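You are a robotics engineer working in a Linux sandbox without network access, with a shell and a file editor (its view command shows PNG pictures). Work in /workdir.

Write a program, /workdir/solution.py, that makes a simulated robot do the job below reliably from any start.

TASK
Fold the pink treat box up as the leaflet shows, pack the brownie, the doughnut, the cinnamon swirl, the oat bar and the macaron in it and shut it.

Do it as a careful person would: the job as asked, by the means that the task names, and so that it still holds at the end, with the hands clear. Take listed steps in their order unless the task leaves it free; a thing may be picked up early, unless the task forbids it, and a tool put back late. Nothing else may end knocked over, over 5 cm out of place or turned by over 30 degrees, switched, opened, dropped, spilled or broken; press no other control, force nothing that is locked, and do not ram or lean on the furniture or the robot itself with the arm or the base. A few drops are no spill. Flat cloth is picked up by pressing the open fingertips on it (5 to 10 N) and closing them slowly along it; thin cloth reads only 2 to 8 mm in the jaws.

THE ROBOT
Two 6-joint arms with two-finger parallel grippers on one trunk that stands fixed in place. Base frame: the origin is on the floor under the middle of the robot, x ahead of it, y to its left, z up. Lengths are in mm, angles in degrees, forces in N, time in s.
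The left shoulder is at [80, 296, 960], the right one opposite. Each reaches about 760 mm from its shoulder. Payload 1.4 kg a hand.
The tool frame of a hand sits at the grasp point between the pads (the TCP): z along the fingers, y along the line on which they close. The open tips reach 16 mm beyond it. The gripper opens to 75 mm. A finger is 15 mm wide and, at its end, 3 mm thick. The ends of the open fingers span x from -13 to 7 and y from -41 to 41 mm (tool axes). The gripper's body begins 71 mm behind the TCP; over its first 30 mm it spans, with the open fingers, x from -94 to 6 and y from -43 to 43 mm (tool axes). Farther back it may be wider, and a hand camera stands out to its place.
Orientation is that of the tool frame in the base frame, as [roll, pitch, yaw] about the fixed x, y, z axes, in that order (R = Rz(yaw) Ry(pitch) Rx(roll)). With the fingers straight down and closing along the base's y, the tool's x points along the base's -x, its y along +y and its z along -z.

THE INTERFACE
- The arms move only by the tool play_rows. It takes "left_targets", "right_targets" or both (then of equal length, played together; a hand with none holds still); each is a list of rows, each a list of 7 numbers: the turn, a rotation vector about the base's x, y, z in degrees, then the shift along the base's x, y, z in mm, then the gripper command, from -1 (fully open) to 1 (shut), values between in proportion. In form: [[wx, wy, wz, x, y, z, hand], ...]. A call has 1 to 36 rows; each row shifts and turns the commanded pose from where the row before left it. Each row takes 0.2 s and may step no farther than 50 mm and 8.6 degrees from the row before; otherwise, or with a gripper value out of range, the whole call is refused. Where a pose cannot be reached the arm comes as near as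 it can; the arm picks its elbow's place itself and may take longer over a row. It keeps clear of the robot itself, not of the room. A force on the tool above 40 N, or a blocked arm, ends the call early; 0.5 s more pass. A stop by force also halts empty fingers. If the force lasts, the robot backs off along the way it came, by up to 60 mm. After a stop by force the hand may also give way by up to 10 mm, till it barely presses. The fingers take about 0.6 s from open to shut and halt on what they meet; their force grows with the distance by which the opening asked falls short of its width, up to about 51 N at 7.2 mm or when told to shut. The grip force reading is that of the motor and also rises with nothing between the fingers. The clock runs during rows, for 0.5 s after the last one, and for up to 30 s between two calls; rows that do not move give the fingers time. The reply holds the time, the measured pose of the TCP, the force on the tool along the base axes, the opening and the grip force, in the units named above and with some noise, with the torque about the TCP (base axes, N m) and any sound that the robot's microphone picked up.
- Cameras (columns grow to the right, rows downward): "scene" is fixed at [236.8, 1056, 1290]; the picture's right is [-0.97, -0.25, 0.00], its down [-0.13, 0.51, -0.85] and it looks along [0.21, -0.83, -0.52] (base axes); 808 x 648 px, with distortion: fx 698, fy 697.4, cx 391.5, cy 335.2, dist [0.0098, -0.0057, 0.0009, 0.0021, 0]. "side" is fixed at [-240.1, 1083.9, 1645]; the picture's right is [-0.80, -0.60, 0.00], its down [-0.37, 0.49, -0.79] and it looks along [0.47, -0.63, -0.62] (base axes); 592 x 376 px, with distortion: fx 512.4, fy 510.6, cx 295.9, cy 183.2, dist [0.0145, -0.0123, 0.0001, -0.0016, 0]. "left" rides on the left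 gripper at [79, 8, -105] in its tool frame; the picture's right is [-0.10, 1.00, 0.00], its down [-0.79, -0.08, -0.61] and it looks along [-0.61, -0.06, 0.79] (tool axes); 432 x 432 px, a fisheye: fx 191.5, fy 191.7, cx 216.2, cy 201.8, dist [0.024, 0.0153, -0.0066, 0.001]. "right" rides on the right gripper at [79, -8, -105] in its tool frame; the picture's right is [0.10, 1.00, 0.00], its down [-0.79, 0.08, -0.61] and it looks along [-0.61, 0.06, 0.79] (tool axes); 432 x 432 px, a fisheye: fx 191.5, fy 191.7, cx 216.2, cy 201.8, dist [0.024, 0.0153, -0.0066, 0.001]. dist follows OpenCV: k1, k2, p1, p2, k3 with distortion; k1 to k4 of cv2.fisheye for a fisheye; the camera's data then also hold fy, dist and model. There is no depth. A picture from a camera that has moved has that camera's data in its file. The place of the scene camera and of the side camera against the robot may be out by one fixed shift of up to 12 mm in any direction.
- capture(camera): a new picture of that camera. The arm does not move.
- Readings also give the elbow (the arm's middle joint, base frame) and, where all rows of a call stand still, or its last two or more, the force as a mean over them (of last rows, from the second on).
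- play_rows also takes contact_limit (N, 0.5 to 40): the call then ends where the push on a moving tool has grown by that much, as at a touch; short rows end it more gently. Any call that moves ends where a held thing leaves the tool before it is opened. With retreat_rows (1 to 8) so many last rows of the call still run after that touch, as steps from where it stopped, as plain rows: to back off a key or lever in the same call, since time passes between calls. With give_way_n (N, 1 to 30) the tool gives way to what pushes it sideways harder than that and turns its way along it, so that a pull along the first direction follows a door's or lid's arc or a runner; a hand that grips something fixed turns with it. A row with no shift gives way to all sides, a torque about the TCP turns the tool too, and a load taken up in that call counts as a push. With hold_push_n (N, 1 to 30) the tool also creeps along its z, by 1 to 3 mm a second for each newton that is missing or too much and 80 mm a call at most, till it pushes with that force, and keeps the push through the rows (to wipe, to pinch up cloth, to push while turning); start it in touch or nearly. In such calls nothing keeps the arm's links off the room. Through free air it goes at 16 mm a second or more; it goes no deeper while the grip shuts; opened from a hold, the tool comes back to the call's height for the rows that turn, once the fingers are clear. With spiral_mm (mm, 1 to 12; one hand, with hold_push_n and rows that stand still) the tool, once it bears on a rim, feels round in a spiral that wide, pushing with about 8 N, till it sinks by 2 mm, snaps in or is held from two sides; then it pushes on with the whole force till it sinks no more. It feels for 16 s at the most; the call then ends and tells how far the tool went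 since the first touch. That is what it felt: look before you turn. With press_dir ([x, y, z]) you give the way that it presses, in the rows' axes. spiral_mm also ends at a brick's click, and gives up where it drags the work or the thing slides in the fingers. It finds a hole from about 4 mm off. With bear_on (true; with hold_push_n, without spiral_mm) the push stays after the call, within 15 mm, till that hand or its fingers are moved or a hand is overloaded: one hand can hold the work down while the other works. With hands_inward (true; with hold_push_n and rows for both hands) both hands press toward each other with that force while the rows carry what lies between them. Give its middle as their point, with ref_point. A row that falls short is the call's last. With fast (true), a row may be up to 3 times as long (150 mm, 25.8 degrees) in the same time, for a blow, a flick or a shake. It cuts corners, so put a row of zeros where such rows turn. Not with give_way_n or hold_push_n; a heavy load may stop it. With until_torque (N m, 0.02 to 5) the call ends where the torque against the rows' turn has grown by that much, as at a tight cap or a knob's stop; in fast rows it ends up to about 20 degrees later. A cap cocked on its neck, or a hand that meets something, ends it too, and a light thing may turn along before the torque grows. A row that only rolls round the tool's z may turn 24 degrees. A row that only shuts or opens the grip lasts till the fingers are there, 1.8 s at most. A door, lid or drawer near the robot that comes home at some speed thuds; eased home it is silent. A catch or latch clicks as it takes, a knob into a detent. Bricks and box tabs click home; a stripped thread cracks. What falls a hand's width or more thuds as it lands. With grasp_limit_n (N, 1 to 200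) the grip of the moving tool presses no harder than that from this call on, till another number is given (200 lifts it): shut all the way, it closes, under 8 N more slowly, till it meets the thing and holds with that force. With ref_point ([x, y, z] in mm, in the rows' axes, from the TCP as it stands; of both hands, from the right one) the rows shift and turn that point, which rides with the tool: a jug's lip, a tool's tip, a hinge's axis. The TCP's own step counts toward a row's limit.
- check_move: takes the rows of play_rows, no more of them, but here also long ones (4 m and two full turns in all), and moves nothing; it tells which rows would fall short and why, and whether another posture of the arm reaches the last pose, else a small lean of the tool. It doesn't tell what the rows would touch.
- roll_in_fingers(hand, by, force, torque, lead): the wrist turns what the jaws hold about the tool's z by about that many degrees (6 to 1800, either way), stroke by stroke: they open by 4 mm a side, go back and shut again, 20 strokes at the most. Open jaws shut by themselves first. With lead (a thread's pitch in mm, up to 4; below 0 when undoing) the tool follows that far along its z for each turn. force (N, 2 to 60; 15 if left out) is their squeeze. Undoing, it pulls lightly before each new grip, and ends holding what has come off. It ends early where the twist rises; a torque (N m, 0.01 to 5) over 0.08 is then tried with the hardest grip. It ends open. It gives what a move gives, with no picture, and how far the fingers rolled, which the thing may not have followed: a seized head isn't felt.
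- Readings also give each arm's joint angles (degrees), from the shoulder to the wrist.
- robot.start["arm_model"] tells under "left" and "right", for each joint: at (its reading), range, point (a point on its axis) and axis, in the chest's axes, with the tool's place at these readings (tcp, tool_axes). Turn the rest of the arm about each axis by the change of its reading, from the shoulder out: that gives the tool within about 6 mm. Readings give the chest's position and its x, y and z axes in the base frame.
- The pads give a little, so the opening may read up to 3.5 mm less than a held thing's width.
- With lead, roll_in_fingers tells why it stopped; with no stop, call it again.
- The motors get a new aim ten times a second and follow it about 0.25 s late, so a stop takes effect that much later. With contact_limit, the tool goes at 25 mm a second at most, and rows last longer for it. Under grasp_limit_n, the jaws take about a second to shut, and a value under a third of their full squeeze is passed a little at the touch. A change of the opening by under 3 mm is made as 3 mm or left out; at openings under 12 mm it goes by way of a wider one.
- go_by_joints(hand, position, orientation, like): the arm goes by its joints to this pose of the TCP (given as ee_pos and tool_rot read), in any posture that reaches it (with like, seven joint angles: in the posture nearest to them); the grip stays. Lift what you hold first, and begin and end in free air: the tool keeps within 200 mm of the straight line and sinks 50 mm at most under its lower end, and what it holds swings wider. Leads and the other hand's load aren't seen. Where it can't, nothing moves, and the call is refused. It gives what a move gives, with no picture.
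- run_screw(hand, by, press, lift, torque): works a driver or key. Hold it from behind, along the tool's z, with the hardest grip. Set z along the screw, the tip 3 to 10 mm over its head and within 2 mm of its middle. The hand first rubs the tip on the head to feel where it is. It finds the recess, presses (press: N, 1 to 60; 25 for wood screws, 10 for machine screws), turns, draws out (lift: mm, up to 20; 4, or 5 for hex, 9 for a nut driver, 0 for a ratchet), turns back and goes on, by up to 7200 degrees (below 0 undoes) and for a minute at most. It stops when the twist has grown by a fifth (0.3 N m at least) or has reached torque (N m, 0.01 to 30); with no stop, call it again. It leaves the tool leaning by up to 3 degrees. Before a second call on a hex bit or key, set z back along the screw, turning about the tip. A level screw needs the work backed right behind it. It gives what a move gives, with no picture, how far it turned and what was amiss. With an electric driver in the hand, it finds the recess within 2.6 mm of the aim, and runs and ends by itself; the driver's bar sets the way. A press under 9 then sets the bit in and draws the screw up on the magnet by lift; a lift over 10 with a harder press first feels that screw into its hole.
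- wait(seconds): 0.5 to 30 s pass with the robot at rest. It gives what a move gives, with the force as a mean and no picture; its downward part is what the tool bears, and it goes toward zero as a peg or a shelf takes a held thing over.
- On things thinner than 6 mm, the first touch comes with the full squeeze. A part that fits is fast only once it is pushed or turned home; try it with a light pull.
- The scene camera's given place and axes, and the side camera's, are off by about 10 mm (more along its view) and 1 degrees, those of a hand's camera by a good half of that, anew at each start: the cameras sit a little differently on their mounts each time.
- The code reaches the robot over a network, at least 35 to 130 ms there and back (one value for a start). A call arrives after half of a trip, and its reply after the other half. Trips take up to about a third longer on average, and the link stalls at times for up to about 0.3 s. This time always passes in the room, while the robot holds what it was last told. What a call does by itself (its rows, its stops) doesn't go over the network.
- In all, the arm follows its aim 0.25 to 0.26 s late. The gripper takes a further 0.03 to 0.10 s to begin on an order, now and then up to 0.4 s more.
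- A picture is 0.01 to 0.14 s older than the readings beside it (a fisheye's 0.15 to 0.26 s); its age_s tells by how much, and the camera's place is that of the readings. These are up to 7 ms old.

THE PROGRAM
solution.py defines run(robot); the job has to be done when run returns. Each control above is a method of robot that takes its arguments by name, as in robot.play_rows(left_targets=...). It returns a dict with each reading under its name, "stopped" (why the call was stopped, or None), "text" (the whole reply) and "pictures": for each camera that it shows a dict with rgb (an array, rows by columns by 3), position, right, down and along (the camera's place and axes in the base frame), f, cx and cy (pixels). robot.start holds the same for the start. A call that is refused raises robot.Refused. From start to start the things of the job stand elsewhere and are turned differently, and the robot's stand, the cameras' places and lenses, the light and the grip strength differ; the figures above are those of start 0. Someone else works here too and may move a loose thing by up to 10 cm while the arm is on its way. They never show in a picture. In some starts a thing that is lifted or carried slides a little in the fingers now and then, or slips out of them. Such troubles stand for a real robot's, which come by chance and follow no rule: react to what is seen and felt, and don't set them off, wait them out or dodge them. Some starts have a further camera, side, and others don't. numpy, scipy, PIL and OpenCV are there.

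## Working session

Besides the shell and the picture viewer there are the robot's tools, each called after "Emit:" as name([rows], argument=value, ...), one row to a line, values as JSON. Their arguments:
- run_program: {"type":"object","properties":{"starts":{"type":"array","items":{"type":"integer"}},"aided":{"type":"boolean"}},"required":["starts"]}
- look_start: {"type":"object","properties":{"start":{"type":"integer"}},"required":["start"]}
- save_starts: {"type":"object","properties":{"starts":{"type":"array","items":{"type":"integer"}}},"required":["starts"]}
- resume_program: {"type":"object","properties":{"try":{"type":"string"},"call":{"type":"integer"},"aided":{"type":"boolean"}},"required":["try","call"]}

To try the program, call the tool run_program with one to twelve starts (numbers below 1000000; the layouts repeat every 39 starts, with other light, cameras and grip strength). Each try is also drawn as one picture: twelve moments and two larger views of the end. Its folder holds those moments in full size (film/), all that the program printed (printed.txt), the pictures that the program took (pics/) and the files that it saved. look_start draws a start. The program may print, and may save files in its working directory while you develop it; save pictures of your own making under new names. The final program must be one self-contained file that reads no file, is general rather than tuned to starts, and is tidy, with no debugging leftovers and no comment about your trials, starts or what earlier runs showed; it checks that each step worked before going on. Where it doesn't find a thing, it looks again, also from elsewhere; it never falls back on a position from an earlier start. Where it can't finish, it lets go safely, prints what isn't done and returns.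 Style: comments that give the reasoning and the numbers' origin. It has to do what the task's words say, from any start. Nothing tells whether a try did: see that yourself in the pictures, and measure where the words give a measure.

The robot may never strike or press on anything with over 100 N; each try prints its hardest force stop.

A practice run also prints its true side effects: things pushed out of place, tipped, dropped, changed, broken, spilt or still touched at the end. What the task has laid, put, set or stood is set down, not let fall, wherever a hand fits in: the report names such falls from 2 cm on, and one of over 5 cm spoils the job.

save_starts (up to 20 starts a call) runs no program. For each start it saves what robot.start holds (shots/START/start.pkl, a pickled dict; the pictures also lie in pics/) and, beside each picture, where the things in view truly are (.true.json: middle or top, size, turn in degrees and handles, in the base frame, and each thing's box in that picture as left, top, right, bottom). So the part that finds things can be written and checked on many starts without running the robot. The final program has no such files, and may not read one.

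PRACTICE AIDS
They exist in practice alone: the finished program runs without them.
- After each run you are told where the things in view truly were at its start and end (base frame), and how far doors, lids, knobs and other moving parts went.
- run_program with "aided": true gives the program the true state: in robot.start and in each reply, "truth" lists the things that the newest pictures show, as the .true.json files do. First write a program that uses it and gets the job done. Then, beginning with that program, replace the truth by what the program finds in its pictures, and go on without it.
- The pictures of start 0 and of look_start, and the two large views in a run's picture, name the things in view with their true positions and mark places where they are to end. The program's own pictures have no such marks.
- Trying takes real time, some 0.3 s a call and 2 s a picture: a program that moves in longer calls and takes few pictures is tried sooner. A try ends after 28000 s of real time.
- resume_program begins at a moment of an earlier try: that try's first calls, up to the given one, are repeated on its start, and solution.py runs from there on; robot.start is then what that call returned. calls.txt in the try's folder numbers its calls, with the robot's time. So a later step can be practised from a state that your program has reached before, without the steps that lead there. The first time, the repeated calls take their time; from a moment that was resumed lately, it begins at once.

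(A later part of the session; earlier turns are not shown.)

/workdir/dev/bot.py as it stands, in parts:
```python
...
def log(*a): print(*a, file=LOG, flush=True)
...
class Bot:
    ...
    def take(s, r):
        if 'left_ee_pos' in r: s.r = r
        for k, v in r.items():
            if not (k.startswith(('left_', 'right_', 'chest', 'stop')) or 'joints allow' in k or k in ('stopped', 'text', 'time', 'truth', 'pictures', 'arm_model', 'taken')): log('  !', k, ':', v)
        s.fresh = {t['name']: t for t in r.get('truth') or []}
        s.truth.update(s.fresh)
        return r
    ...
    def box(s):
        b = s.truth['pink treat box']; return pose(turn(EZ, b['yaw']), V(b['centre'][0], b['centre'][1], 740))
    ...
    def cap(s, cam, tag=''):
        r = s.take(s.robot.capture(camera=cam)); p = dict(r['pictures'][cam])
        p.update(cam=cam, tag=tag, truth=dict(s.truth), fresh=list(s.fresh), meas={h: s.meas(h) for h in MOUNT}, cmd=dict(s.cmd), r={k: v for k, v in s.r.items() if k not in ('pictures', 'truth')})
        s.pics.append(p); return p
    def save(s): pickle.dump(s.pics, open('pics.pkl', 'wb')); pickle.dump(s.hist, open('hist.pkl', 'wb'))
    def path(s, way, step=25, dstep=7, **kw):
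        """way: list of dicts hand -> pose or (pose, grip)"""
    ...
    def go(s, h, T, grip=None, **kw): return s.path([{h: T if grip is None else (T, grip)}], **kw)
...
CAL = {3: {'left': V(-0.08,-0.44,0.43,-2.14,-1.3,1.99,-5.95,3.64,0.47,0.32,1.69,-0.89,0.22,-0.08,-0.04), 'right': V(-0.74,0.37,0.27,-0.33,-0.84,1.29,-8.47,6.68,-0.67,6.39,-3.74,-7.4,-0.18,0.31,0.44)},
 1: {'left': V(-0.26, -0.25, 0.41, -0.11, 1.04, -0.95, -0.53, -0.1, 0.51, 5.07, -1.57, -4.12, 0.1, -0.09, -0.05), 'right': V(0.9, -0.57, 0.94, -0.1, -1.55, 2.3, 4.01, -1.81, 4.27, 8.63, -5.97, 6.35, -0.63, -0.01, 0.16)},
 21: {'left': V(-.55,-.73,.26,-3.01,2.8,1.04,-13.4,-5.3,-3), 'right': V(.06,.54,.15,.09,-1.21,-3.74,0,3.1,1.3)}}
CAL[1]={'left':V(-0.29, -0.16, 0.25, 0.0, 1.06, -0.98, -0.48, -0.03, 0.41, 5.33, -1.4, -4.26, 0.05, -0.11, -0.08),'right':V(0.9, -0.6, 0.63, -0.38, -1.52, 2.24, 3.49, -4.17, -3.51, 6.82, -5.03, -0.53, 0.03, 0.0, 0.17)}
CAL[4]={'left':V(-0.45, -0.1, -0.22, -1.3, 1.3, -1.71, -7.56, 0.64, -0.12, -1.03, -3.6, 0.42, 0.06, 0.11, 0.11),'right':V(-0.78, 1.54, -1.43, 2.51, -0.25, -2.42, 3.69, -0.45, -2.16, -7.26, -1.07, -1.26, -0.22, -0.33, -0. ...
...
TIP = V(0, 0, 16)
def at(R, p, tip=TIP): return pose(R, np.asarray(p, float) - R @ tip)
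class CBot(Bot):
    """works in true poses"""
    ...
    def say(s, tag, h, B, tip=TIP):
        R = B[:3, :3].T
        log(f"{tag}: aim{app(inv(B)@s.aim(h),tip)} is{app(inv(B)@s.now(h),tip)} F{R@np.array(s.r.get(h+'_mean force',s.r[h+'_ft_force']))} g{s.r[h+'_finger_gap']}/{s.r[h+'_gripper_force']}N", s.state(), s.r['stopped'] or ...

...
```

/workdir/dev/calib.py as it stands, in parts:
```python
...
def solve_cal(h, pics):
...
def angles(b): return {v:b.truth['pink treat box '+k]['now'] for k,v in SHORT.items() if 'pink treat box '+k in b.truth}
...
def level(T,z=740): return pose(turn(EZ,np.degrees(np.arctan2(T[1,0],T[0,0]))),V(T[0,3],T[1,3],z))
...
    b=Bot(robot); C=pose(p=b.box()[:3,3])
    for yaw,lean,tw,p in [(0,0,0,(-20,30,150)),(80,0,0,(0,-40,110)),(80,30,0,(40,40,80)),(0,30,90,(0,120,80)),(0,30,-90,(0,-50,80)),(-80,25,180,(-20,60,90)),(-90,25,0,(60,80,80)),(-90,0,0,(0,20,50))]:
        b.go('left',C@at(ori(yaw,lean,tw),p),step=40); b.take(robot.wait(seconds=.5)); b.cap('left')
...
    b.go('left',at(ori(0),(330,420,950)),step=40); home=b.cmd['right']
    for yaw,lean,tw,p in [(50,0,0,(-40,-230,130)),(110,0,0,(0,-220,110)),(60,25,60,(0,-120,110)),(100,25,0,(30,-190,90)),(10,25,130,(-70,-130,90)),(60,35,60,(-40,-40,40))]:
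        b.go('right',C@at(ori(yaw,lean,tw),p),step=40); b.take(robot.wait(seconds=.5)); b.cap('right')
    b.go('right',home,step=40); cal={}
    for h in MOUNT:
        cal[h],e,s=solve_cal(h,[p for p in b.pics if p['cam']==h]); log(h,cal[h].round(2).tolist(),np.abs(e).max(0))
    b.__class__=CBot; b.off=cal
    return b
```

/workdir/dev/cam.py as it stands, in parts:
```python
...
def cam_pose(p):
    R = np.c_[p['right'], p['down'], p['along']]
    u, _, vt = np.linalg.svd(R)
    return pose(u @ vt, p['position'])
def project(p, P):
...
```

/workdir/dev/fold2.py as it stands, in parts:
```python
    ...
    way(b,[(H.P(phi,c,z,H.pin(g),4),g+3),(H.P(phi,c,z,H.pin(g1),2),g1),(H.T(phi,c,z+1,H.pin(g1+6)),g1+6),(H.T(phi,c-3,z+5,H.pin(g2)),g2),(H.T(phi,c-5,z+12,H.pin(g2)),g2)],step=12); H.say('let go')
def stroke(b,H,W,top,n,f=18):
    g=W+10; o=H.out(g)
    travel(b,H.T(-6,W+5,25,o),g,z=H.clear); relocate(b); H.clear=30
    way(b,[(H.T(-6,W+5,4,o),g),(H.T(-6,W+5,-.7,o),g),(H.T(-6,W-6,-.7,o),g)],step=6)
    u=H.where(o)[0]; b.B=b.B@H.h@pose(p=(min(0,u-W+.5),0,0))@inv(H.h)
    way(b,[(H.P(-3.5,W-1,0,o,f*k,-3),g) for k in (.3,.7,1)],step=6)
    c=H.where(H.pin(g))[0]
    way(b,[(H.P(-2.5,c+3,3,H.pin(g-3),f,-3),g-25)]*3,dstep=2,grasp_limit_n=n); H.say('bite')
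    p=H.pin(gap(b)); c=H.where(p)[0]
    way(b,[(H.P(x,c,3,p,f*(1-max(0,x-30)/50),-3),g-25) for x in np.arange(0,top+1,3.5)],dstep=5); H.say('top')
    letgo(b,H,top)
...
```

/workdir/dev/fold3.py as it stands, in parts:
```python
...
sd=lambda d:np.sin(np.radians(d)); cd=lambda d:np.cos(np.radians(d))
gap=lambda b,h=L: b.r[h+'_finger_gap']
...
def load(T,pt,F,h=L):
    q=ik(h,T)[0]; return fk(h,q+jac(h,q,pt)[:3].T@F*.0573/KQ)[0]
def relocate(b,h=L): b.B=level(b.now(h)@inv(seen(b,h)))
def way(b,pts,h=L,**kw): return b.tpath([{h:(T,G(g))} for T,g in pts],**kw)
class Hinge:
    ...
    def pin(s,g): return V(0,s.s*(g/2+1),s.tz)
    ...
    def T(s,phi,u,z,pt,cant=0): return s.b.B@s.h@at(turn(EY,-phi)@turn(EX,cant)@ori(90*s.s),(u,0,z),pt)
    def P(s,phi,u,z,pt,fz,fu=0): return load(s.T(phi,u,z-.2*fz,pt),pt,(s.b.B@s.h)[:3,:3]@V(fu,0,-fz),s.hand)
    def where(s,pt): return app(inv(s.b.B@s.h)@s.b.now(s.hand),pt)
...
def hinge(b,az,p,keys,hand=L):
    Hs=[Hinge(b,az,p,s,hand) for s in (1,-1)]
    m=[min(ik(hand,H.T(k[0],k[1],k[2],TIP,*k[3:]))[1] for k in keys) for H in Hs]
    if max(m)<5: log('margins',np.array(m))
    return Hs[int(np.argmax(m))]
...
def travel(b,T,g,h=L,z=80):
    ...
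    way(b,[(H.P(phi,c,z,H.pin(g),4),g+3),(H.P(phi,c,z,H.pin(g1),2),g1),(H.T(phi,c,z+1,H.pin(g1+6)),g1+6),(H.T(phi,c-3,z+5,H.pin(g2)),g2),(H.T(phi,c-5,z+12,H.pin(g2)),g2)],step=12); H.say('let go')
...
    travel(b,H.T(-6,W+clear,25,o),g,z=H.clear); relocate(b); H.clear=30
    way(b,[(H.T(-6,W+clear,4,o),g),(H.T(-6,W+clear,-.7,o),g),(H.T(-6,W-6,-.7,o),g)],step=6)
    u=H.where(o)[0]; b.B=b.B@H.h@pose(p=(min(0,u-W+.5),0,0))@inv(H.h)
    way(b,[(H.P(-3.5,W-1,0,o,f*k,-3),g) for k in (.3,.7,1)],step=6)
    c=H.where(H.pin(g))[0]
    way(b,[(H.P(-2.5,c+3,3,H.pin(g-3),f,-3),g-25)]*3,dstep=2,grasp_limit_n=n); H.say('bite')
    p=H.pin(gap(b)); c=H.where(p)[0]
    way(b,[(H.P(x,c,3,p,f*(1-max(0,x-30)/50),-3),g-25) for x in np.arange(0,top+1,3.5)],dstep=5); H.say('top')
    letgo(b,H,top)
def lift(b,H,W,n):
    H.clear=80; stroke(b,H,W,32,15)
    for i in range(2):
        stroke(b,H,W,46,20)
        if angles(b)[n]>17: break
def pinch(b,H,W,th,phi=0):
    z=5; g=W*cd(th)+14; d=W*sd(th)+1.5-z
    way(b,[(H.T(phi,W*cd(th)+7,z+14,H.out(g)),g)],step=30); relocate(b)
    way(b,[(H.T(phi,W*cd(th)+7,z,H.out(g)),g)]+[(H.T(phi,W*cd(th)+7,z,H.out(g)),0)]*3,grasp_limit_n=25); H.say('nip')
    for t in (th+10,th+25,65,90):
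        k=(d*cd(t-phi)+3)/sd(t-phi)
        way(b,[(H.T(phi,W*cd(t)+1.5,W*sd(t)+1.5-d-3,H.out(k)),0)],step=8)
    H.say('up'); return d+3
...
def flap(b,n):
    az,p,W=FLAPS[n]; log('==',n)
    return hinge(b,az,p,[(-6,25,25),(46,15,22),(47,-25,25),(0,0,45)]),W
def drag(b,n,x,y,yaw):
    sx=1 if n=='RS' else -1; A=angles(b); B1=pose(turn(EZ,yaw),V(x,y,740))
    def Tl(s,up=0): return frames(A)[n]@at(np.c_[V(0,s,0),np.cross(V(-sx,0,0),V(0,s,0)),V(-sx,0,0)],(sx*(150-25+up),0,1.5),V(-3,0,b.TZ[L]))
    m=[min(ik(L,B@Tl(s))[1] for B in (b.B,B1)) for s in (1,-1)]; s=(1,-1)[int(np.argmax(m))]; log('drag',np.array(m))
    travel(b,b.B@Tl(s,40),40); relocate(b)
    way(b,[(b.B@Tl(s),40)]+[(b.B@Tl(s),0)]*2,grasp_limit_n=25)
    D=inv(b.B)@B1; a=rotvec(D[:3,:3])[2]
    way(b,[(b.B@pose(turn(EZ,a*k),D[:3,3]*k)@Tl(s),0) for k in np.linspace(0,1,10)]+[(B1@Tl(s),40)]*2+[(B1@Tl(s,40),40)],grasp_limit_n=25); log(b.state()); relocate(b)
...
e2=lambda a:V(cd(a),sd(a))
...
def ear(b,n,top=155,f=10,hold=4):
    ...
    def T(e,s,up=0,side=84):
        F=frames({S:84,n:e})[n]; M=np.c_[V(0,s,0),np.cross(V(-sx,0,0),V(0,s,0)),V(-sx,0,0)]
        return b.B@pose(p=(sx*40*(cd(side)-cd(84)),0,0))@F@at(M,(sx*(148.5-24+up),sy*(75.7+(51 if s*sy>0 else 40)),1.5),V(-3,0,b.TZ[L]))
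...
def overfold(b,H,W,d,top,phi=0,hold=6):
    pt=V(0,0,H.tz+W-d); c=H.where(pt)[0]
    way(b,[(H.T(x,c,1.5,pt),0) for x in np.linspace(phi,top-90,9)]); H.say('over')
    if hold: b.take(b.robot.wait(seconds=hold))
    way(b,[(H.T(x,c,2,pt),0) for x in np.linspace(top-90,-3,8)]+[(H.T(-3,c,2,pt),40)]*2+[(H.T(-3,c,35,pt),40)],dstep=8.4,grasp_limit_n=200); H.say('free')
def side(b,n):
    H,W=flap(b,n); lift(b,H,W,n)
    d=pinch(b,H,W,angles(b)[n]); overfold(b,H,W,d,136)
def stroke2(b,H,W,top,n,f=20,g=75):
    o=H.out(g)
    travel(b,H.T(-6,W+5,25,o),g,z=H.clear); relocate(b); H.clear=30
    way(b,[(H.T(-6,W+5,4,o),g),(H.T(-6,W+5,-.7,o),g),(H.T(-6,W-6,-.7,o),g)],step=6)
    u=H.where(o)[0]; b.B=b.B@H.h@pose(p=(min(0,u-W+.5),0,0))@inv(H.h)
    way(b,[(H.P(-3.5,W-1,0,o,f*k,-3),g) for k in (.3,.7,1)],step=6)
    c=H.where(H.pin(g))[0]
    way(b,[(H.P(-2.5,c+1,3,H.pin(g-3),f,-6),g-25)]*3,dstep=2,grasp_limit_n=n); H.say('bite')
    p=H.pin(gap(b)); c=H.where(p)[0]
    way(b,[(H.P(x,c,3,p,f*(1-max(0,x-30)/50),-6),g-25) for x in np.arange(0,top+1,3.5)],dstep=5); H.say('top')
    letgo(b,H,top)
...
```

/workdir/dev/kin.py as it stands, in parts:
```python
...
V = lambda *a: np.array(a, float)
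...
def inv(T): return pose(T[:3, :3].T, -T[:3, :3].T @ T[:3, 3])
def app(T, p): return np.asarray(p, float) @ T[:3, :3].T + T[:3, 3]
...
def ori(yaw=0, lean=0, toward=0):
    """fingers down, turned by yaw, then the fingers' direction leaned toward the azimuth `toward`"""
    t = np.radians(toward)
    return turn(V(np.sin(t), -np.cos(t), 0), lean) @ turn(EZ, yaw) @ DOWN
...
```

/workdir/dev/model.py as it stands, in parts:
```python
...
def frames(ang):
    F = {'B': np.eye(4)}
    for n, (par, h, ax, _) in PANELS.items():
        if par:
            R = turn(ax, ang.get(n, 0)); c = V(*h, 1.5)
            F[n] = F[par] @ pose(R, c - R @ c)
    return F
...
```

```bash
cd /workdir; python3 - <<'E'
s=open('dev/calib.py').read()
s=s.replace("def calibrate(robot):","def calibrate(robot,both=True):").replace("    b.go('left',at(ori(0),(330,420,950)),step=40); home","""    if not both:
        c,e,s=solve_cal('left',b.pics); log('CAL',c.round(2).tolist(),np.abs(e).max(0)); b.__class__=CBot; b.off={'left':c,'right':np.zeros(15)}; return b
    b.go('left',at(ori(0),(330,420,950)),step=40); home""")
open('dev/calib.py','w').write(s)
s=open('dev/bot.py').read()
s=s.replace("TIP = V(0, 0, 16)","""CAL[4]={'left':V(-0.45, -0.1, -0.22, -1.3, 1.3, -1.71, -7.56, 0.64, -0.12, -1.03, -3.6, 0.42, 0.06, 0.11, 0.11),'right':V(-0.78, 1.54, -1.43, 2.51, -0.25, -2.42, 3.69, -0.45, -2.16, -7.26, -1.07, -1.26, -0.22, -0.33, -0.27)}
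CAL[33]={'left':V(-0.17, -0.33, 0.2, 0.72, -0.9, 1.57, 3.13, 2.09, -1.7, 0.66, -3.6, -2.79, -0.41, -0.39, -0.11),'right':V(-1.2, 1.34, -0.68, 1.27, 1.47, -1.76, 5.58, -1.87, -3.85, -3.11, 6.03, -6.93, 1.12, 0.17, -0.03)}
TIP = V(0, 0, 16)""")
open('dev/bot.py','w').write(s)
E
cat >> dev/fold3.py <<'E'
def start(robot,k=None):
    b=CBot(robot,None); b.TZ={L:16,R:16}; p=b.cap('scene'); b.B=b.box()
    k=min(CAL,key=lambda k:abs(pickle.load(open(f'/workdir/shots/{k}/start.pkl','rb'))['pictures']['scene']['f']-p['f'])); b.off=CAL[k]; log('start',k); return b
def push_over(b,H,W,th,top,lean,f=16,hold=4):
    """pin behind the hinge, the other pad pushes the flap's edge over"""
    c=W*cd(th)+8-75; p=H.pin(75)
    way(b,[(H.T(0,c,25,p),75)]); relocate(b)
    way(b,[(H.T(1,c,8,p),75)]+[(H.P(2,c,3,p,f*k),75) for k in (0,.4,.7,1)],step=12); H.say('pin')
    c=H.where(p)[0]
    def st(a):
        phi=2+(lean-2)*min(1,(a-th)/(min(top,110)-th)); g=min(75,(W*e2(a)+1.5*e2(a-90)-(c,1.5))@e2(phi)-1)
        return H.P(phi,c,3,H.pin(g),f),g
    for A in np.linspace(th,top,18).reshape(3,6): way(b,[st(a) for a in A]); H.say(f'push {A[-1]:.0f}')
    b.take(b.robot.wait(seconds=hold)); b.cap('scene')
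    way(b,[(H.P(x,c,3,p,f*k),75) for x,k in zip(np.linspace(lean,0,12),np.linspace(.5,0,12))]+[(H.T(0,c,15,p),75)]); H.say('rest')
def inner(b):
    H,W=flap(b,'IW'); lift(b,H,W,'IW')
    d=pinch(b,H,W,angles(b)['IW']); overfold(b,H,W,d,150)
def fwall(b):
    H=hinge(b,-90,(-10,-79),[(-6,25,25),(55,0,3)]); H.clear=90; log('== FW')
    stroke(b,H,62,46,20,clear=10); push_over(b,H,61,angles(b)['FW'],94,45)
def roll(b,X=-40):
    H=hinge(b,-90,(X,-79),[(0,0,100),(0,0,15,-25)]); log('== roll')
    travel(b,H.T(0,0,115,H.pin(75)),75,L,110); relocate(b)
    A=angles(b); u,_,z=app(inv(H.h)@frames(A)['IW'],V(0,-139-42,0)); log(u,z)
    way(b,[(H.T(0,u,z+5,H.pin(75)),75)],step=8)
    for k in (.33,.66,1): way(b,[(H.T(0,*(V(u,z)*(1-k)+k*V(-44,56)),H.pin(75)),75)],step=6); H.say(f'on {k}')
    relocate(b)
    for i in range(10):
        g=gap(b); u,_,z=H.where(H.pin(g)); ab=180+np.degrees(np.arctan2(60-z,-u-2))
        if ab>238: break
        u,z=V(-2,60)+38*e2(ab+2); g=-u+8
        way(b,[(load(H.T(0,u,z,H.pin(g)),H.pin(g),(b.B@H.h)[:3,:3]@V(-sd(ab)*.2,0,cd(ab))*20),g)]*8,step=6,dstep=4); H.say(f'press {ab:.0f}')
    way(b,[(H.T(0,3-g/2,z,TIP),g) for z,g in [(22,24),(18,18),(15,12),(15,11),(15,11)]]); H.say('shut'); b.cap('scene')
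    palmpress(b,H)
def palmpress(b,H):
    for c,z in ((-13,12),(-16,12),(-18,9),(-19,7),(-20,5),(-21,3),(-22,1),(-23,-1),(-24,-3),(-25,-5)):
        way(b,[(H.T(0,-3,z,TIP,c),11)]*4,step=6,dstep=4); H.say(f'cant {c} {np.array(b.r["left_ft_torque"])}')
        if b.r['left_ft_force'][2]>28: break
    b.cap('scene'); b.take(b.robot.wait(seconds=3)); H.say('held')
    way(b,[(H.T(0,-3,15,TIP,-10),11)]+[(H.T(0,-3,15,TIP,-10),25)]*3); H.say('open'); b.cap('scene')
E
sed -i 's/def stroke(b,H,W,top,n,f=18):/def stroke(b,H,W,top,n,f=18,clear=5):/; s/    g=W+10; o=H.out(g)/    g=min(75,W+5+clear); o=H.out(g)/' dev/fold3.py
python3 - <<'E'
s=open('/workdir/dev/fold3.py').read()
i=s.index('def stroke(b'); j=s.index('def lift')
s=s[:i]+s[i:j].replace('H.T(-6,W+5,','H.T(-6,W+clear,')+s[j:]
open('/workdir/dev/fold3.py','w').write(s)
E
cat > solution.py <<'E'
import sys; sys.path.insert(0,'/workdir/dev')
from fold3 import *
def run(robot):
    b=start(robot); b.strict=1
    inner(b); side(b,'LS'); side(b,'RS')
    if b.box()[0,3]<380: drag(b,'RS',392,b.box()[1,3],0)
    for n in ('RFE','LFE','LBE','RBE'): ear(b,n)
    fwall(b); roll(b); b.save()
E
cat runs/034_start1/solution.py
```

```text
import sys; sys.path.insert(0,'/workdir/dev')
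from fold2 import *
def run(robot):
    b=calibrate(robot); b.B=b.box(); b.TZ={L:16,R:16}
    touch(b,R,(-60,-160)); travel(b,at(ori(0),(300,-350,900)),0,R,120); touch(b)
    H,W=flap(b,'IW'); lift(b,H,W,'IW')
    side(b,'RS'); side(b,'LS')
    for n in ('LFE','RFE','RBE','LBE'): ear(b,n)
    b.cap('scene'); b.save()
```

Emit:
run_program(starts=[1,4,33], aided=true)

```text
start 1: the program ran to its end; ended at 66 s after 31 calls; force stops 1, the hardest at 42 N; side effects: treat box is still touched; picture: runs/055_start1/film.png
truly, at the start (base frame, mm): pink treat box middle [395.0, 230.0, 741.0], turned -2.0 degrees; brownie middle [275.0, -77.0, 766.0], turned -86.0 degrees; pink treat box inside top [395.0, 232.0, 743.0], turned -2.0 degrees; doughnut middle [359.0, -76.0, 763.0], turned -90.0 degrees; cinnamon swirl middle [445.0, -76.0, 763.0], turned -50.0 degrees; oat bar middle [299.0, -180.0, 763.0], turned -3.0 degrees; macaron middle [419.0, -179.0, 764.0], turned -90.0 degrees; pink treat box front wall middle [391.0, 124.0, 741.0], turned to -0.0 degrees (shut 90.0, open 0.0); pink treat box wall top middle [390.0, 95.0, 741.0], turned to -0.0 degrees (shut 90.0, open 0.0); pink treat box left front ear middle [268.0, 130.0, 741.0], turned to -0.0 degrees (shut 90.0, open 0.0); pink treat box left side middle [272.0, 235.0, 741.0], turned to 0.0 degrees (shut 90.0, open 0.0); pink treat box inner wall middle [389.0, 65.0, 741.0], turned to -0.0 degrees (shut 90.0, open 0.0); pink treat box right front ear middle [514.0, 120.0, 741.0], turned to -0.0 degrees (shut 90.0, open 0.0); pink treat box right side middle [518.0, 225.0, 741.0], turned to 0.0 degrees (shut 90.0, open 0.0); pink treat box back wall middle [400.0, 336.0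, 741.0], turned to -0.0 degrees (shut 90.0, open 0.0); pink treat box left back ear middle [277.0, 340.0, 741.0], turned to 0.0 degrees (shut 90.0, open 0.0)
truly, at the end (base frame, mm): pink treat box middle [393.0, 227.0, 741.0], turned -2.0 degrees; brownie middle [275.0, -77.0, 766.0], turned -86.0 degrees; pink treat box inside top [394.0, 229.0, 743.0], turned -2.0 degrees; doughnut middle [359.0, -76.0, 763.0], turned -90.0 degrees; cinnamon swirl middle [445.0, -76.0, 763.0], turned -50.0 degrees; oat bar middle [299.0, -180.0, 763.0], turned -3.0 degrees; macaron middle [419.0, -179.0, 764.0], turned -90.0 degrees; pink treat box left side middle [270.0, 231.0, 742.0], turned to 0.0 degrees (shut 90.0, open 0.0); pink treat box left back ear middle [274.0, 336.0, 742.0], turned to 0.1 degrees (shut 90.0, open 0.0); pink treat box left front ear middle [267.0, 126.0, 742.0], turned to 0.0 degrees (shut 90.0, open 0.0); pink treat box back wall middle [397.0, 333.0, 741.0], turned to 0.0 degrees (shut 90.0, open 0.0); pink treat box front wall middle [390.0, 121.0, 742.0], turned to 0.0 degrees (shut 90.0, open 0.0); pink treat box wall top middle [389.0, 91.0, 742.0], turned to 0.1 degrees (shut 90.0, open 0.0); pink treat box inner wall middle [388.0, 85.0, 767.0], turned to 83.0 degrees (shut 90.0, open 0.0); pink treat box left lid wing middle [289.0, 440.0, 742.0], turned to 0.0 degrees (shut 90.0, open 0.0); pink treat box lid middle [401.0, 433.0, 741.0], turned to 0.0 degrees (shut 90.0, open 0.0)
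truly, parts that move: pink treat box front wall turns from 90 (shut) to 0 (open) degrees: -0 at the start, -0.1 to 0.1 on the way, 0 at the end; pink treat box wall top turns from 90 (shut) to 0 (open) degrees: -0 at the start, -0.3 to 9 on the way, 0.1 at the end; pink treat box left front ear turns from 90 (shut) to 0 (open) degrees: -0 at the start, -0 to -0 on the way, 0 at the end; pink treat box left side turns from 90 (shut) to 0 (open) degrees: 0 at the start, 0 to 0 on the way, 0 at the end; pink treat box inner wall turns from 90 (shut) to 0 (open) degrees: -0 at the start, -0 to 141.2 on the way, 83 at the end; pink treat box right front ear turns from 90 (shut) to 0 (open) degrees: -0 at the start, -0 to -0 on the way, 0 at the end; pink treat box right side turns from 90 (shut) to 0 (open) degrees: 0 at the start, 0 to 0 on the way, 0 at the end; pink treat box back wall turns from 90 (shut) to 0 (open) degrees: -0 at the start, -0 to -0 on the way, 0 at the end

start 4: the program ran to its end; ended at 83 s after 38 calls; force stops 1, the hardest at 44 N; side effects: treat box left side is still touched; picture: runs/055_start4/film.png
truly, at the start (base frame, mm): pink treat box middle [385.0, 275.0, 741.0], turned 0.0 degrees; brownie middle [514.0, -98.0, 766.0], turned 85.0 degrees; pink treat box inside top [385.0, 277.0, 743.0], turned 0.0 degrees; doughnut middle [430.0, -85.0, 763.0], turned 82.0 degrees; cinnamon swirl middle [346.0, -73.0, 763.0], turned 121.0 degrees; oat bar middle [506.0, 8.0, 763.0], turned 168.0 degrees; macaron middle [388.0, 25.0, 764.0], turned 81.0 degrees; pink treat box left front ear middle [262.0, 170.0, 741.0], turned to -0.0 degrees (shut 90.0, open 0.0); pink treat box front wall middle [385.0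, 169.0, 741.0], turned to -0.0 degrees (shut 90.0, open 0.0); pink treat box wall top middle [385.0, 139.0, 741.0], turned to -0.0 degrees (shut 90.0, open 0.0); pink treat box inner wall middle [385.0, 110.0, 741.0], turned to -0.0 degrees (shut 90.0, open 0.0); pink treat box left side middle [262.0, 275.0, 741.0], turned to 0.0 degrees (shut 90.0, open 0.0); pink treat box right front ear middle [508.0, 170.0, 741.0], turned to -0.0 degrees (shut 90.0, open 0.0); pink treat box left back ear middle [262.0, 380.0, 741.0], turned to 0.0 degrees (shut 90.0, open 0.0); serving board middle [440.0, -31.0, 746.0], turned 81.0 degrees; pink treat box back wall middle [385.0, 381.0, 741.0], turned to -0.0 degrees (shut 90.0, open 0.0)
truly, at the end (base frame, mm): pink treat box middle [375.0, 284.0, 742.0], turned 1.0 degrees; brownie middle [514.0, -98.0, 766.0], turned 86.0 degrees; pink treat box inside top [375.0, 286.0, 743.0], turned 1.0 degrees; doughnut middle [430.0, -85.0, 763.0], turned 82.0 degrees; cinnamon swirl middle [346.0, -73.0, 763.0], turned 122.0 degrees; oat bar middle [506.0, 8.0, 763.0], turned 169.0 degrees; macaron middle [388.0, 25.0, 764.0], turned 82.0 degrees; pink treat box left side middle [252.0, 283.0, 741.0], turned to -0.0 degrees (shut 90.0, open 0.0); pink treat box left front ear middle [253.0, 178.0, 742.0], turned to 0.1 degrees (shut 90.0, open 0.0); pink treat box left back ear middle [251.0, 388.0, 742.0], turned to 0.2 degrees (shut 90.0, open 0.0); pink treat box front wall middle [376.0, 178.0, 742.0], turned to 0.1 degrees (shut 90.0, open 0.0); pink treat box back wall middle [374.0, 390.0, 742.0], turned to 0.0 degrees (shut 90.0, open 0.0); pink treat box wall top middle [376.0, 148.0, 742.0], turned to 0.5 degrees (shut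 90.0, open 0.0); pink treat box inner wall middle [376.0, 142.0, 768.0], turned to 82.8 degrees (shut 90.0, open 0.0); pink treat box left lid wing middle [261.0, 493.0, 742.0], turned to 0.1 degrees (shut 90.0, open 0.0); pink treat box lid middle [373.0, 490.0, 742.0], turned to -0.0 degrees (shut 90.0, open 0.0)
truly, parts that move: pink treat box left front ear turns from 90 (shut) to 0 (open) degrees: -0 at the start, -0 to 0.1 on the way, 0.1 at the end; pink treat box front wall turns from 90 (shut) to 0 (open) degrees: -0 at the start, -0.5 to 0.1 on the way, 0.1 at the end; pink treat box wall top turns from 90 (shut) to 0 (open) degrees: -0 at the start, -0 to 13.2 on the way, 0.5 at the end; pink treat box inner wall turns from 90 (shut) to 0 (open) degrees: -0 at the start, -0.1 to 141.2 on the way, 82.8 at the end; pink treat box left side turns from 90 (shut) to 0 (open) degrees: 0 at the start, 0 to 0 on the way, -0 at the end; pink treat box right front ear turns from 90 (shut) to 0 (open) degrees: -0 at the start, -0 to 0.3 on the way, 0.2 at the end; pink treat box left back ear turns from 90 (shut) to 0 (open) degrees: 0 at the start, 0 to 0.2 on the way, 0.2 at the end; pink treat box back wall turns from 90 (shut) to 0 (open) degrees: -0 at the start, -0 to 0.1 on the way, 0 at the end

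start 33: the program ran to its end; ended at 285 s after 123 calls; force stops 1, the hardest at 46 N; side effects: treat box inner is still touched; picture: runs/055_start33/film.png
truly, at the start (base frame, mm): pink treat box middle [400.0, 278.0, 741.0], turned 7.0 degrees; brownie middle [222.0, -67.0, 766.0], turned -76.0 degrees; pink treat box inside top [400.0, 280.0, 743.0], turned 7.0 degrees; doughnut middle [305.0, -51.0, 763.0], turned -80.0 degrees; cinnamon swirl middle [389.0, -36.0, 763.0], turned -40.0 degrees; oat bar middle [263.0, -164.0, 763.0], turned 7.0 degrees; macaron middle [381.0, -142.0, 764.0], turned -80.0 degrees; pink treat box left front ear middle [292.0, 158.0, 741.0], turned to -0.0 degrees (shut 90.0, open 0.0); pink treat box wall top middle [418.0, 143.0, 741.0], turned to -0.0 degrees (shut 90.0, open 0.0); pink treat box front wall middle [414.0, 173.0, 741.0], turned to -0.0 degrees (shut 90.0, open 0.0); pink treat box inner wall middle [421.0, 114.0, 741.0], turned to -0.0 degrees (shut 90.0, open 0.0); pink treat box left side middle [278.0, 262.0, 741.0], turned to 0.0 degrees (shut 90.0, open 0.0); serving board middle [313.0, -106.0, 746.0], turned -80.0 degrees; pink treat box right front ear middle [536.0, 189.0, 741.0], turned to -0.0 degrees (shut 90.0, open 0.0); pink treat box left back ear middle [265.0, 366.0, 741.0], turned to 0.0 degrees (shut 90.0, open 0.0); pink treat box back wall middle [387.0, 383.0, 741.0], turned to -0.0 degrees (shut 90.0, open 0.0)
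truly, at the end (base frame, mm): pink treat box middle [390.0, 304.0, 741.0], turned -2.0 degrees; brownie middle [222.0, -67.0, 766.0], turned -76.0 degrees; pink treat box inside top [390.0, 306.0, 743.0], turned -2.0 degrees; doughnut middle [305.0, -51.0, 763.0], turned -80.0 degrees; cinnamon swirl middle [389.0, -36.0, 763.0], turned -40.0 degrees; oat bar middle [263.0, -164.0, 763.0], turned 7.0 degrees; macaron middle [381.0, -142.0, 764.0], turned -80.0 degrees; pink treat box inner wall middle [387.0, 215.0, 792.0], turned to 116.2 degrees (shut 90.0, open 0.0); pink treat box wall top middle [386.0, 191.0, 786.0], turned to 4.3 degrees (shut 90.0, open 0.0); pink treat box left front ear middle [315.0, 245.0, 770.0], turned to 118.9 degrees (shut 90.0, open 0.0); pink treat box front wall middle [387.0, 209.0, 763.0], turned to 52.1 degrees (shut 90.0, open 0.0); pink treat box left side middle [292.0, 307.0, 768.0], turned to 85.7 degrees (shut 90.0, open 0.0); pink treat box right front ear middle [460.0, 239.0, 770.0], turned to 115.2 degrees (shut 90.0, open 0.0); pink treat box right side middle [488.0, 301.0, 768.0], turned to 86.5 degrees (shut 90.0, open 0.0); pink treat box left back ear middle [323.0, 385.0, 770.0], turned to 84.2 degrees (shut 90.0, open 0.0); pink treat box right back ear middle [461.0, 379.0, 770.0], turned to 88.2 degrees (shut 90.0, open 0.0)
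truly, parts that move: pink treat box left front ear turns from 90 (shut) to 0 (open) degrees: -0 at the start, -0.7 to 154.3 on the way, 118.9 at the end; pink treat box wall top turns from 90 (shut) to 0 (open) degrees: -0 at the start, -0.2 to 10.1 on the way, 4.3 at the end; pink treat box front wall turns from 90 (shut) to 0 (open) degrees: -0 at the start, -0.2 to 69.5 on the way, 52.1 at the end; pink treat box inner wall turns from 90 (shut) to 0 (open) degrees: -0 at the start, -0 to 142 on the way, 116.2 at the end; pink treat box left side turns from 90 (shut) to 0 (open) degrees: 0 at the start, 0 to 134.8 on the way, 85.7 at the end; pink treat box right front ear turns from 90 (shut) to 0 (open) degrees: -0 at the start, -2.3 to 153.9 on the way, 115.2 at the end; pink treat box left back ear turns from 90 (shut) to 0 (open) degrees: 0 at the start, -0.7 to 148.4 on the way, 84.2 at the end; pink treat box back wall turns from 90 (shut) to 0 (open) degrees: -0 at the start, -0.2 to 0.3 on the way, -0 at the end
```

```bash
cd /workdir; for d in $(ls -d runs/* | tail -3); do echo $d; cut -c1-190 $d/log.txt | grep -v "bite\|let go\|nip\|up:" | tail -42; done
```

```text
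runs/055_start1
start 1
== IW
11 top: pin[-1.7  0.5  2.6] out[39.3 27.7] F[ 1.7 19.2] g47.1/17.4 box 395,229,742,-2,t0 WT=5 IW=29
24 top: pin[-1.3  0.5  3.6] out[32.  37.3] F[ 1.  13.5] g46.4/17.6 box 395,229,742,-2,t0 WT=7 IW=50
44 over: pin[-28.3  -0.3  19.8] out[-26.6  22.8] F[1.1 2.4] g2.4/21.9 box 393,226,742,-2,t0 WT=8 IW=141
56 free: pin[-17.4   0.   67.2] out[23.5 65.1] F[ 0.6 -1.6] g40.0/0.2 box 394,227,742,-2,t0 IW=83
== LS
margins [-0.2  1.7]
STOP stopped in row 1 (left hand): the force on the tool passed its limit at 42 N (th
box 393,227,741,-2,t0 IW=83
runs/055_start33
10 top: pin[-5.8  0.1  0.9] out[40.1 28.4] F[ 1.  20.4] g52.5/14.6 box 401,276,742,7,t0 WT=10 IW=26
23 top: pin[-1.2 -0.1  4.9] out[30.5 37.3] F[ 3.7 15. ] g44.3/16.0 box 400,278,742,7,t0 WT=7 IW=50
43 over: pin[-30.9  -0.8  19.7] out[-29.2  22.5] F[1.1 2.5] g2.3/21.4 box 400,279,742,8,t0 WT=8 IW=142
54 free: pin[-20.4  -1.2  67.7] out[20.5 65.6] F[-0.6 -1.1] g39.9/0.0 box 400,280,742,7,t0 IW=83
== LS
margins [0.  1.9]
68 top: pin[-2.9 -0.8  1.4] out[30.9 20.9] F[ 3.  16.5] g38.0/0.0 box 404,281,741,7,t0 IW=83 LS=11
81 top: pin[-0.1 -0.2  6.9] out[30.1 38.1] F[-0.7 12.8] g42.4/15.7 box 406,282,741,8,t0 IW=83 LS=63
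100 over: pin[-24.2   0.3  21.8] out[-21.7  24.3] F[2.6 3.2] g2.5/22.2 box 411,280,741,7,t0 IW=83 LS=135
109 free: pin[-21.1   0.6  64.3] out[19.7 62.3] F[ 0.3 -1.1] g39.9/0.1 box 409,280,742,7,t0 IW=83 LFE=-1 LBE=-1 LS=79
== RS
121 top: pin[-8.4  0.4 -0.6] out[26.7 19.3] F[-1.  18.5] g39.3/0.0 box 407,280,741,7,t0 IW=83 LS=78 RS=8
135 top: pin[-6.2 -0.2  3. ] out[26.3 35.4] F[ 2.9 11.2] g44.9/12.2 box 400,280,741,6,t0 IW=83 LS=78 RS=55
154 over: pin[-26.3  -2.3  25.2] out[-23.9  27.7] F[-2.  4.] g2.5/22.5 box 399,278,742,7,t0 IW=83 RFE=-1 LBE=-1 RBE=-1 LS=78 RS=135
163 free: pin[-22.2  -1.   65.9] out[18.8 63.7] F[ 0.4 -0.9] g40.1/0.0 box 401,278,742,6,t0 IW=83 RFE=-1 RBE=-1 LS=78 RS=79
== RFE [-54.1  10.7]
box 401,279,741,6,t0 FW=1 IW=83 LFE=-1 RFE=154 RBE=-1 LS=78 RS=86
box 398,283,742,5,t0 FW=1 IW=83 LFE=-1 RFE=89 RBE=-1 LS=78 RS=80
== LFE [ 36.2 -61.4]
box 396,284,742,6,t0 FW=1 IW=83 LFE=154 RFE=89 LBE=-1 LS=85 RS=79
box 395,283,742,6,t0 FW=1 IW=83 LFE=90 RFE=89 LBE=-1 LS=79 RS=79
== LBE [-60.4  32.1]
box 386,271,741,-1,t0 FW=0 LFE=89 LBE=148 RBE=-1 LS=85 RS=79
box 386,272,742,-1,t0 FW=0 LFE=89 LBE=84 RBE=-1 LS=79 RS=79
== RBE [ 23.3 -55.7]
box 389,270,741,0,t0 FW=0 LFE=89 RFE=89 LBE=84 RBE=153 LS=79 RS=85
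box 391,269,742,0,t0 LFE=89 RFE=89 LBE=84 RBE=89 LS=79 RS=80
== FW
252 top: pin[-0.1  0.5  5.8] out[37.1 43.8] F[ 3.2 12.7] g52.1/11.9 box 391,270,741,0,t0 FW=47 WT=6 IW=100 LFE=89 RFE=89 LBE=84 RBE=89 LS=79 RS=80
258 pin: pin[-8.2  0.9  1.1] out[67.6  3.8] F[-0.1 18.7] g74.8/0.0 box 391,272,741,0,t0 FW=20 WT=2 IW=84 LFE=89 RFE=89 LBE=84 RBE=88 LS=79 RS=80
260 push 42: pin[-8.   1.4  1.3] out[53.6 17. ] F[ 0.2 19.4] g62.6/0.1 box 391,272,741,0,t0 FW=35 WT=2 IW=84 LFE=89 RFE=89 LBE=84 RBE=88 LS=79 RS=80
262 push 68: pin[-3.7  1.7  1.8] out[44.1 30.2] F[ 1.7 17.8] g54.6/4.5 box 391,275,741,0,t0 FW=50 WT=2 IW=84 LFE=89 RFE=89 LBE=84 RBE=88 LS=79 RS=80
264 push 94: pin[-4.9  1.9  1.6] out[32.4 41.4] F[ 1.  18.9] g53.5/15.8 box 391,275,741,0,t0 FW=66 WT=4 IW=89 LFE=89 RFE=89 LBE=84 RBE=88 LS=79 RS=80
272 rest: pin[-7.5 -1.7 13.1] out[68.3 13.4] F[-0.4 -0.8] g74.8/0.1 box 391,276,742,0,t0 FW=36 WT=1 IW=84 LFE=89 RFE=89 LBE=84 RBE=88 LS=79 RS=80
== roll
28.353274672792452 73.44394513888012
277 on 0.33: pin[ 5.6 -1.2 66.7] out[81.4 67.1] F[ 1.5 -0.1] g74.8/0.0 box 391,285,742,-1,t0 FW=36 WT=3 IW=103 LFE=89 RFE=89 LBE=84 RBE=88 LS=79 RS=80
279 on 0.66: pin[-17.9  -0.8  62. ] out[57.8 62.4] F[1.2 0.8] g74.8/0.0 box 392,301,742,-1,t0 FW=37 WT=4 IW=111 LFE=89 RFE=89 LBE=84 RBE=88 LS=79 RS=80
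280 on 1: pin[-41.3  -0.7  57.6] out[34.5 58.1] F[1.3 6.7] g74.8/0.1 box 392,303,741,-1,t0 FW=56 WT=4 IW=113 LFE=116 RFE=115 LBE=84 RBE=88 LS=83 RS=84
284 press 193: pin[-12.8  -1.9  52.5] out[33.8 58. ] F[ 4.4 27.1] g46.0/0.1 box 392,303,741,-1,t0 FW=53 WT=4 IW=116 LFE=125 RFE=121 LBE=84 RBE=88 LS=87 RS=87
STOP stopped in row 4 (left hand): the force on the tool passed its limit at 46 N (th
box 390,304,741,-2,t0 FW=52 WT=4 IW=116 LFE=119 RFE=115 LBE=84 RBE=88 LS=86 RS=86
runs/055_start4
start 1
== IW
12 top: pin[-3.   0.1  1.8] out[42.3 30. ] F[ 4.3 16.4] g52.3/14.5 box 385,274,742,0,t0 WT=13 IW=24
27 top: pin[-0.2  1.5  7.6] out[29.8 38.5] F[ 2.4 13. ] g42.1/15.0 box 385,280,742,0,t0 WT=9 IW=47
48 over: pin[-29.9   0.9  21.6] out[-28.3  24.5] F[2. 2.] g2.3/23.3 box 385,285,742,1,t0 WT=9 IW=141
59 free: pin[-19.6  -0.5  68.7] out[21.4 66.6] F[ 0.2 -2.1] g40.0/0.0 box 383,285,742,1,t0 WT=0 IW=83
== LS
73 top: pin[10.3 -0.9  4.5] out[43.8 24.7] F[-2.6 31.7] g38.1/0.0 box 379,285,742,1,t0 WT=0 IW=83
STOP stopped in row 5 (left hand): the force on the tool passed its limit at 44 N (th
box 375,284,742,1,t0 WT=0 IW=83
```

```bash
cd /workdir; grep -n " 25[0-9]\.\| 24[0-9]\." runs/055_start33/calls.txt; python3 - <<'E'
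s=open('dev/fold3.py').read()
s=s.replace("@e2(phi)-1)\n","@e2(phi)-1-max(0,a-phi-15)*.35)\n").replace("way(b,[st(a) for a in A]); H.say(f'push","way(b,[st(a) for a in A],grasp_limit_n=18); H.say(f'push").replace("['FW'],94,45)","['FW'],94,40)")
s=s.replace("    k=min(CAL,key=lambda k:abs(pickle.load(open(f'/workdir/shots/{k}/start.pkl','rb'))['pictures']['scene']['f']-p['f']))","    k=min(CAL,key=lambda k:np.abs(np.array(pickle.load(open(f'/workdir/shots/{k}/start.pkl','rb'))['pictures']['scene']['position'])-p['position']).sum())")
open('dev/fold3.py','w').write(s)
import pickle
for k in (1,3,4,21,33): print(pickle.load(open(f'/workdir/shots/{k}/start.pkl','rb'))['pictures']['scene']['position'])
E
cat > solution.py <<'E'
import sys; sys.path.insert(0,'/workdir/dev')
from fold3 import *
def run(robot):
    b=start(robot); b.strict=1
    H=hinge(b,-90,(-10,-79),[(-6,25,25),(55,0,3)]); push_over(b,H,61,angles(b)['FW'],94,40); roll(b); b.save()
E
```

```text
97:97 240.1 s play_rows
98:98 243.1 s play_rows
99:99 243.1 s capture
100:100 245.3 s play_rows
101:101 246.7 s play_rows
102:102 248.5 s play_rows
103:103 252.4 s play_rows
104:104 254.2 s play_rows
105:105 256.1 s play_rows
106:106 256.2 s capture
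107:107 258.0 s play_rows
108:108 259.8 s play_rows
[ -30.3 1237.4 1293.8]
[ -43.   965.9 1152.5]
[-108.2 1237.7 1350. ]
[ 299.8  881.1 1179.6]
[  38.   958.4 1238.4]
```

Emit:
resume_program(try="055_start33", call=104, aided=true)

```text
start 33: the program ran to its end; ended at 297 s after 27 calls; force stops 0; side effects: treat box inner is still touched; picture: runs/056_start33/film.png
truly, at the start (base frame, mm): pink treat box middle [400.0, 278.0, 741.0], turned 7.0 degrees; brownie middle [222.0, -67.0, 766.0], turned -76.0 degrees; pink treat box inside top [400.0, 280.0, 743.0], turned 7.0 degrees; doughnut middle [305.0, -51.0, 763.0], turned -80.0 degrees; cinnamon swirl middle [389.0, -36.0, 763.0], turned -40.0 degrees; oat bar middle [263.0, -164.0, 763.0], turned 7.0 degrees; macaron middle [381.0, -142.0, 764.0], turned -80.0 degrees; pink treat box left front ear middle [292.0, 158.0, 741.0], turned to -0.0 degrees (shut 90.0, open 0.0); pink treat box wall top middle [418.0, 143.0, 741.0], turned to -0.0 degrees (shut 90.0, open 0.0); pink treat box front wall middle [414.0, 173.0, 741.0], turned to -0.0 degrees (shut 90.0, open 0.0); pink treat box inner wall middle [421.0, 114.0, 741.0], turned to -0.0 degrees (shut 90.0, open 0.0); pink treat box left side middle [278.0, 262.0, 741.0], turned to 0.0 degrees (shut 90.0, open 0.0); serving board middle [313.0, -106.0, 746.0], turned -80.0 degrees; pink treat box right front ear middle [536.0, 189.0, 741.0], turned to -0.0 degrees (shut 90.0, open 0.0); pink treat box left back ear middle [265.0, 366.0, 741.0], turned to 0.0 degrees (shut 90.0, open 0.0); pink treat box back wall middle [387.0, 383.0, 741.0], turned to -0.0 degrees (shut 90.0, open 0.0)
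truly, at the end (base frame, mm): pink treat box middle [398.0, 346.0, 742.0], turned -2.0 degrees; brownie middle [222.0, -67.0, 766.0], turned -76.0 degrees; pink treat box inside top [398.0, 348.0, 744.0], turned -2.0 degrees; doughnut middle [305.0, -51.0, 763.0], turned -80.0 degrees; cinnamon swirl middle [389.0, -36.0, 763.0], turned -40.0 degrees; oat bar middle [263.0, -164.0, 763.0], turned 7.0 degrees; macaron middle [381.0, -142.0, 764.0], turned -80.0 degrees; pink treat box inner wall middle [393.0, 213.0, 773.0], turned to 92.5 degrees (shut 90.0, open 0.0); pink treat box wall top middle [393.0, 211.0, 747.0], turned to 2.9 degrees (shut 90.0, open 0.0); pink treat box front wall middle [394.0, 240.0, 744.0], turned to 6.2 degrees (shut 90.0, open 0.0); pink treat box left front ear middle [322.0, 272.0, 773.0], turned to 88.7 degrees (shut 90.0, open 0.0); pink treat box right front ear middle [468.0, 267.0, 773.0], turned to 88.5 degrees (shut 90.0, open 0.0); pink treat box left side middle [296.0, 350.0, 769.0], turned to 78.9 degrees (shut 90.0, open 0.0); pink treat box right side middle [499.0, 342.0, 769.0], turned to 79.5 degrees (shut 90.0, open 0.0); pink treat box left back ear middle [328.0, 427.0, 775.0], turned to 84.2 degrees (shut 90.0, open 0.0); pink treat box right back ear middle [473.0, 420.0, 775.0], turned to 88.1 degrees (shut 90.0, open 0.0)
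truly, parts that move: pink treat box left front ear turns from 90 (shut) to 0 (open) degrees: -0 at the start, -0.7 to 154.3 on the way, 88.7 at the end; pink treat box wall top turns from 90 (shut) to 0 (open) degrees: -0 at the start, -0.2 to 10.1 on the way, 2.9 at the end; pink treat box front wall turns from 90 (shut) to 0 (open) degrees: -0 at the start, -0.2 to 62.9 on the way, 6.2 at the end; pink treat box inner wall turns from 90 (shut) to 0 (open) degrees: -0 at the start, -0 to 142 on the way, 92.5 at the end; pink treat box left side turns from 90 (shut) to 0 (open) degrees: 0 at the start, 0 to 134.8 on the way, 78.9 at the end; pink treat box right front ear turns from 90 (shut) to 0 (open) degrees: -0 at the start, -2.3 to 153.9 on the way, 88.5 at the end; pink treat box left back ear turns from 90 (shut) to 0 (open) degrees: 0 at the start, -0.7 to 148.4 on the way, 84.2 at the end; pink treat box back wall turns from 90 (shut) to 0 (open) degrees: -0 at the start, -0.2 to 0.3 on the way, -0 at the end
```

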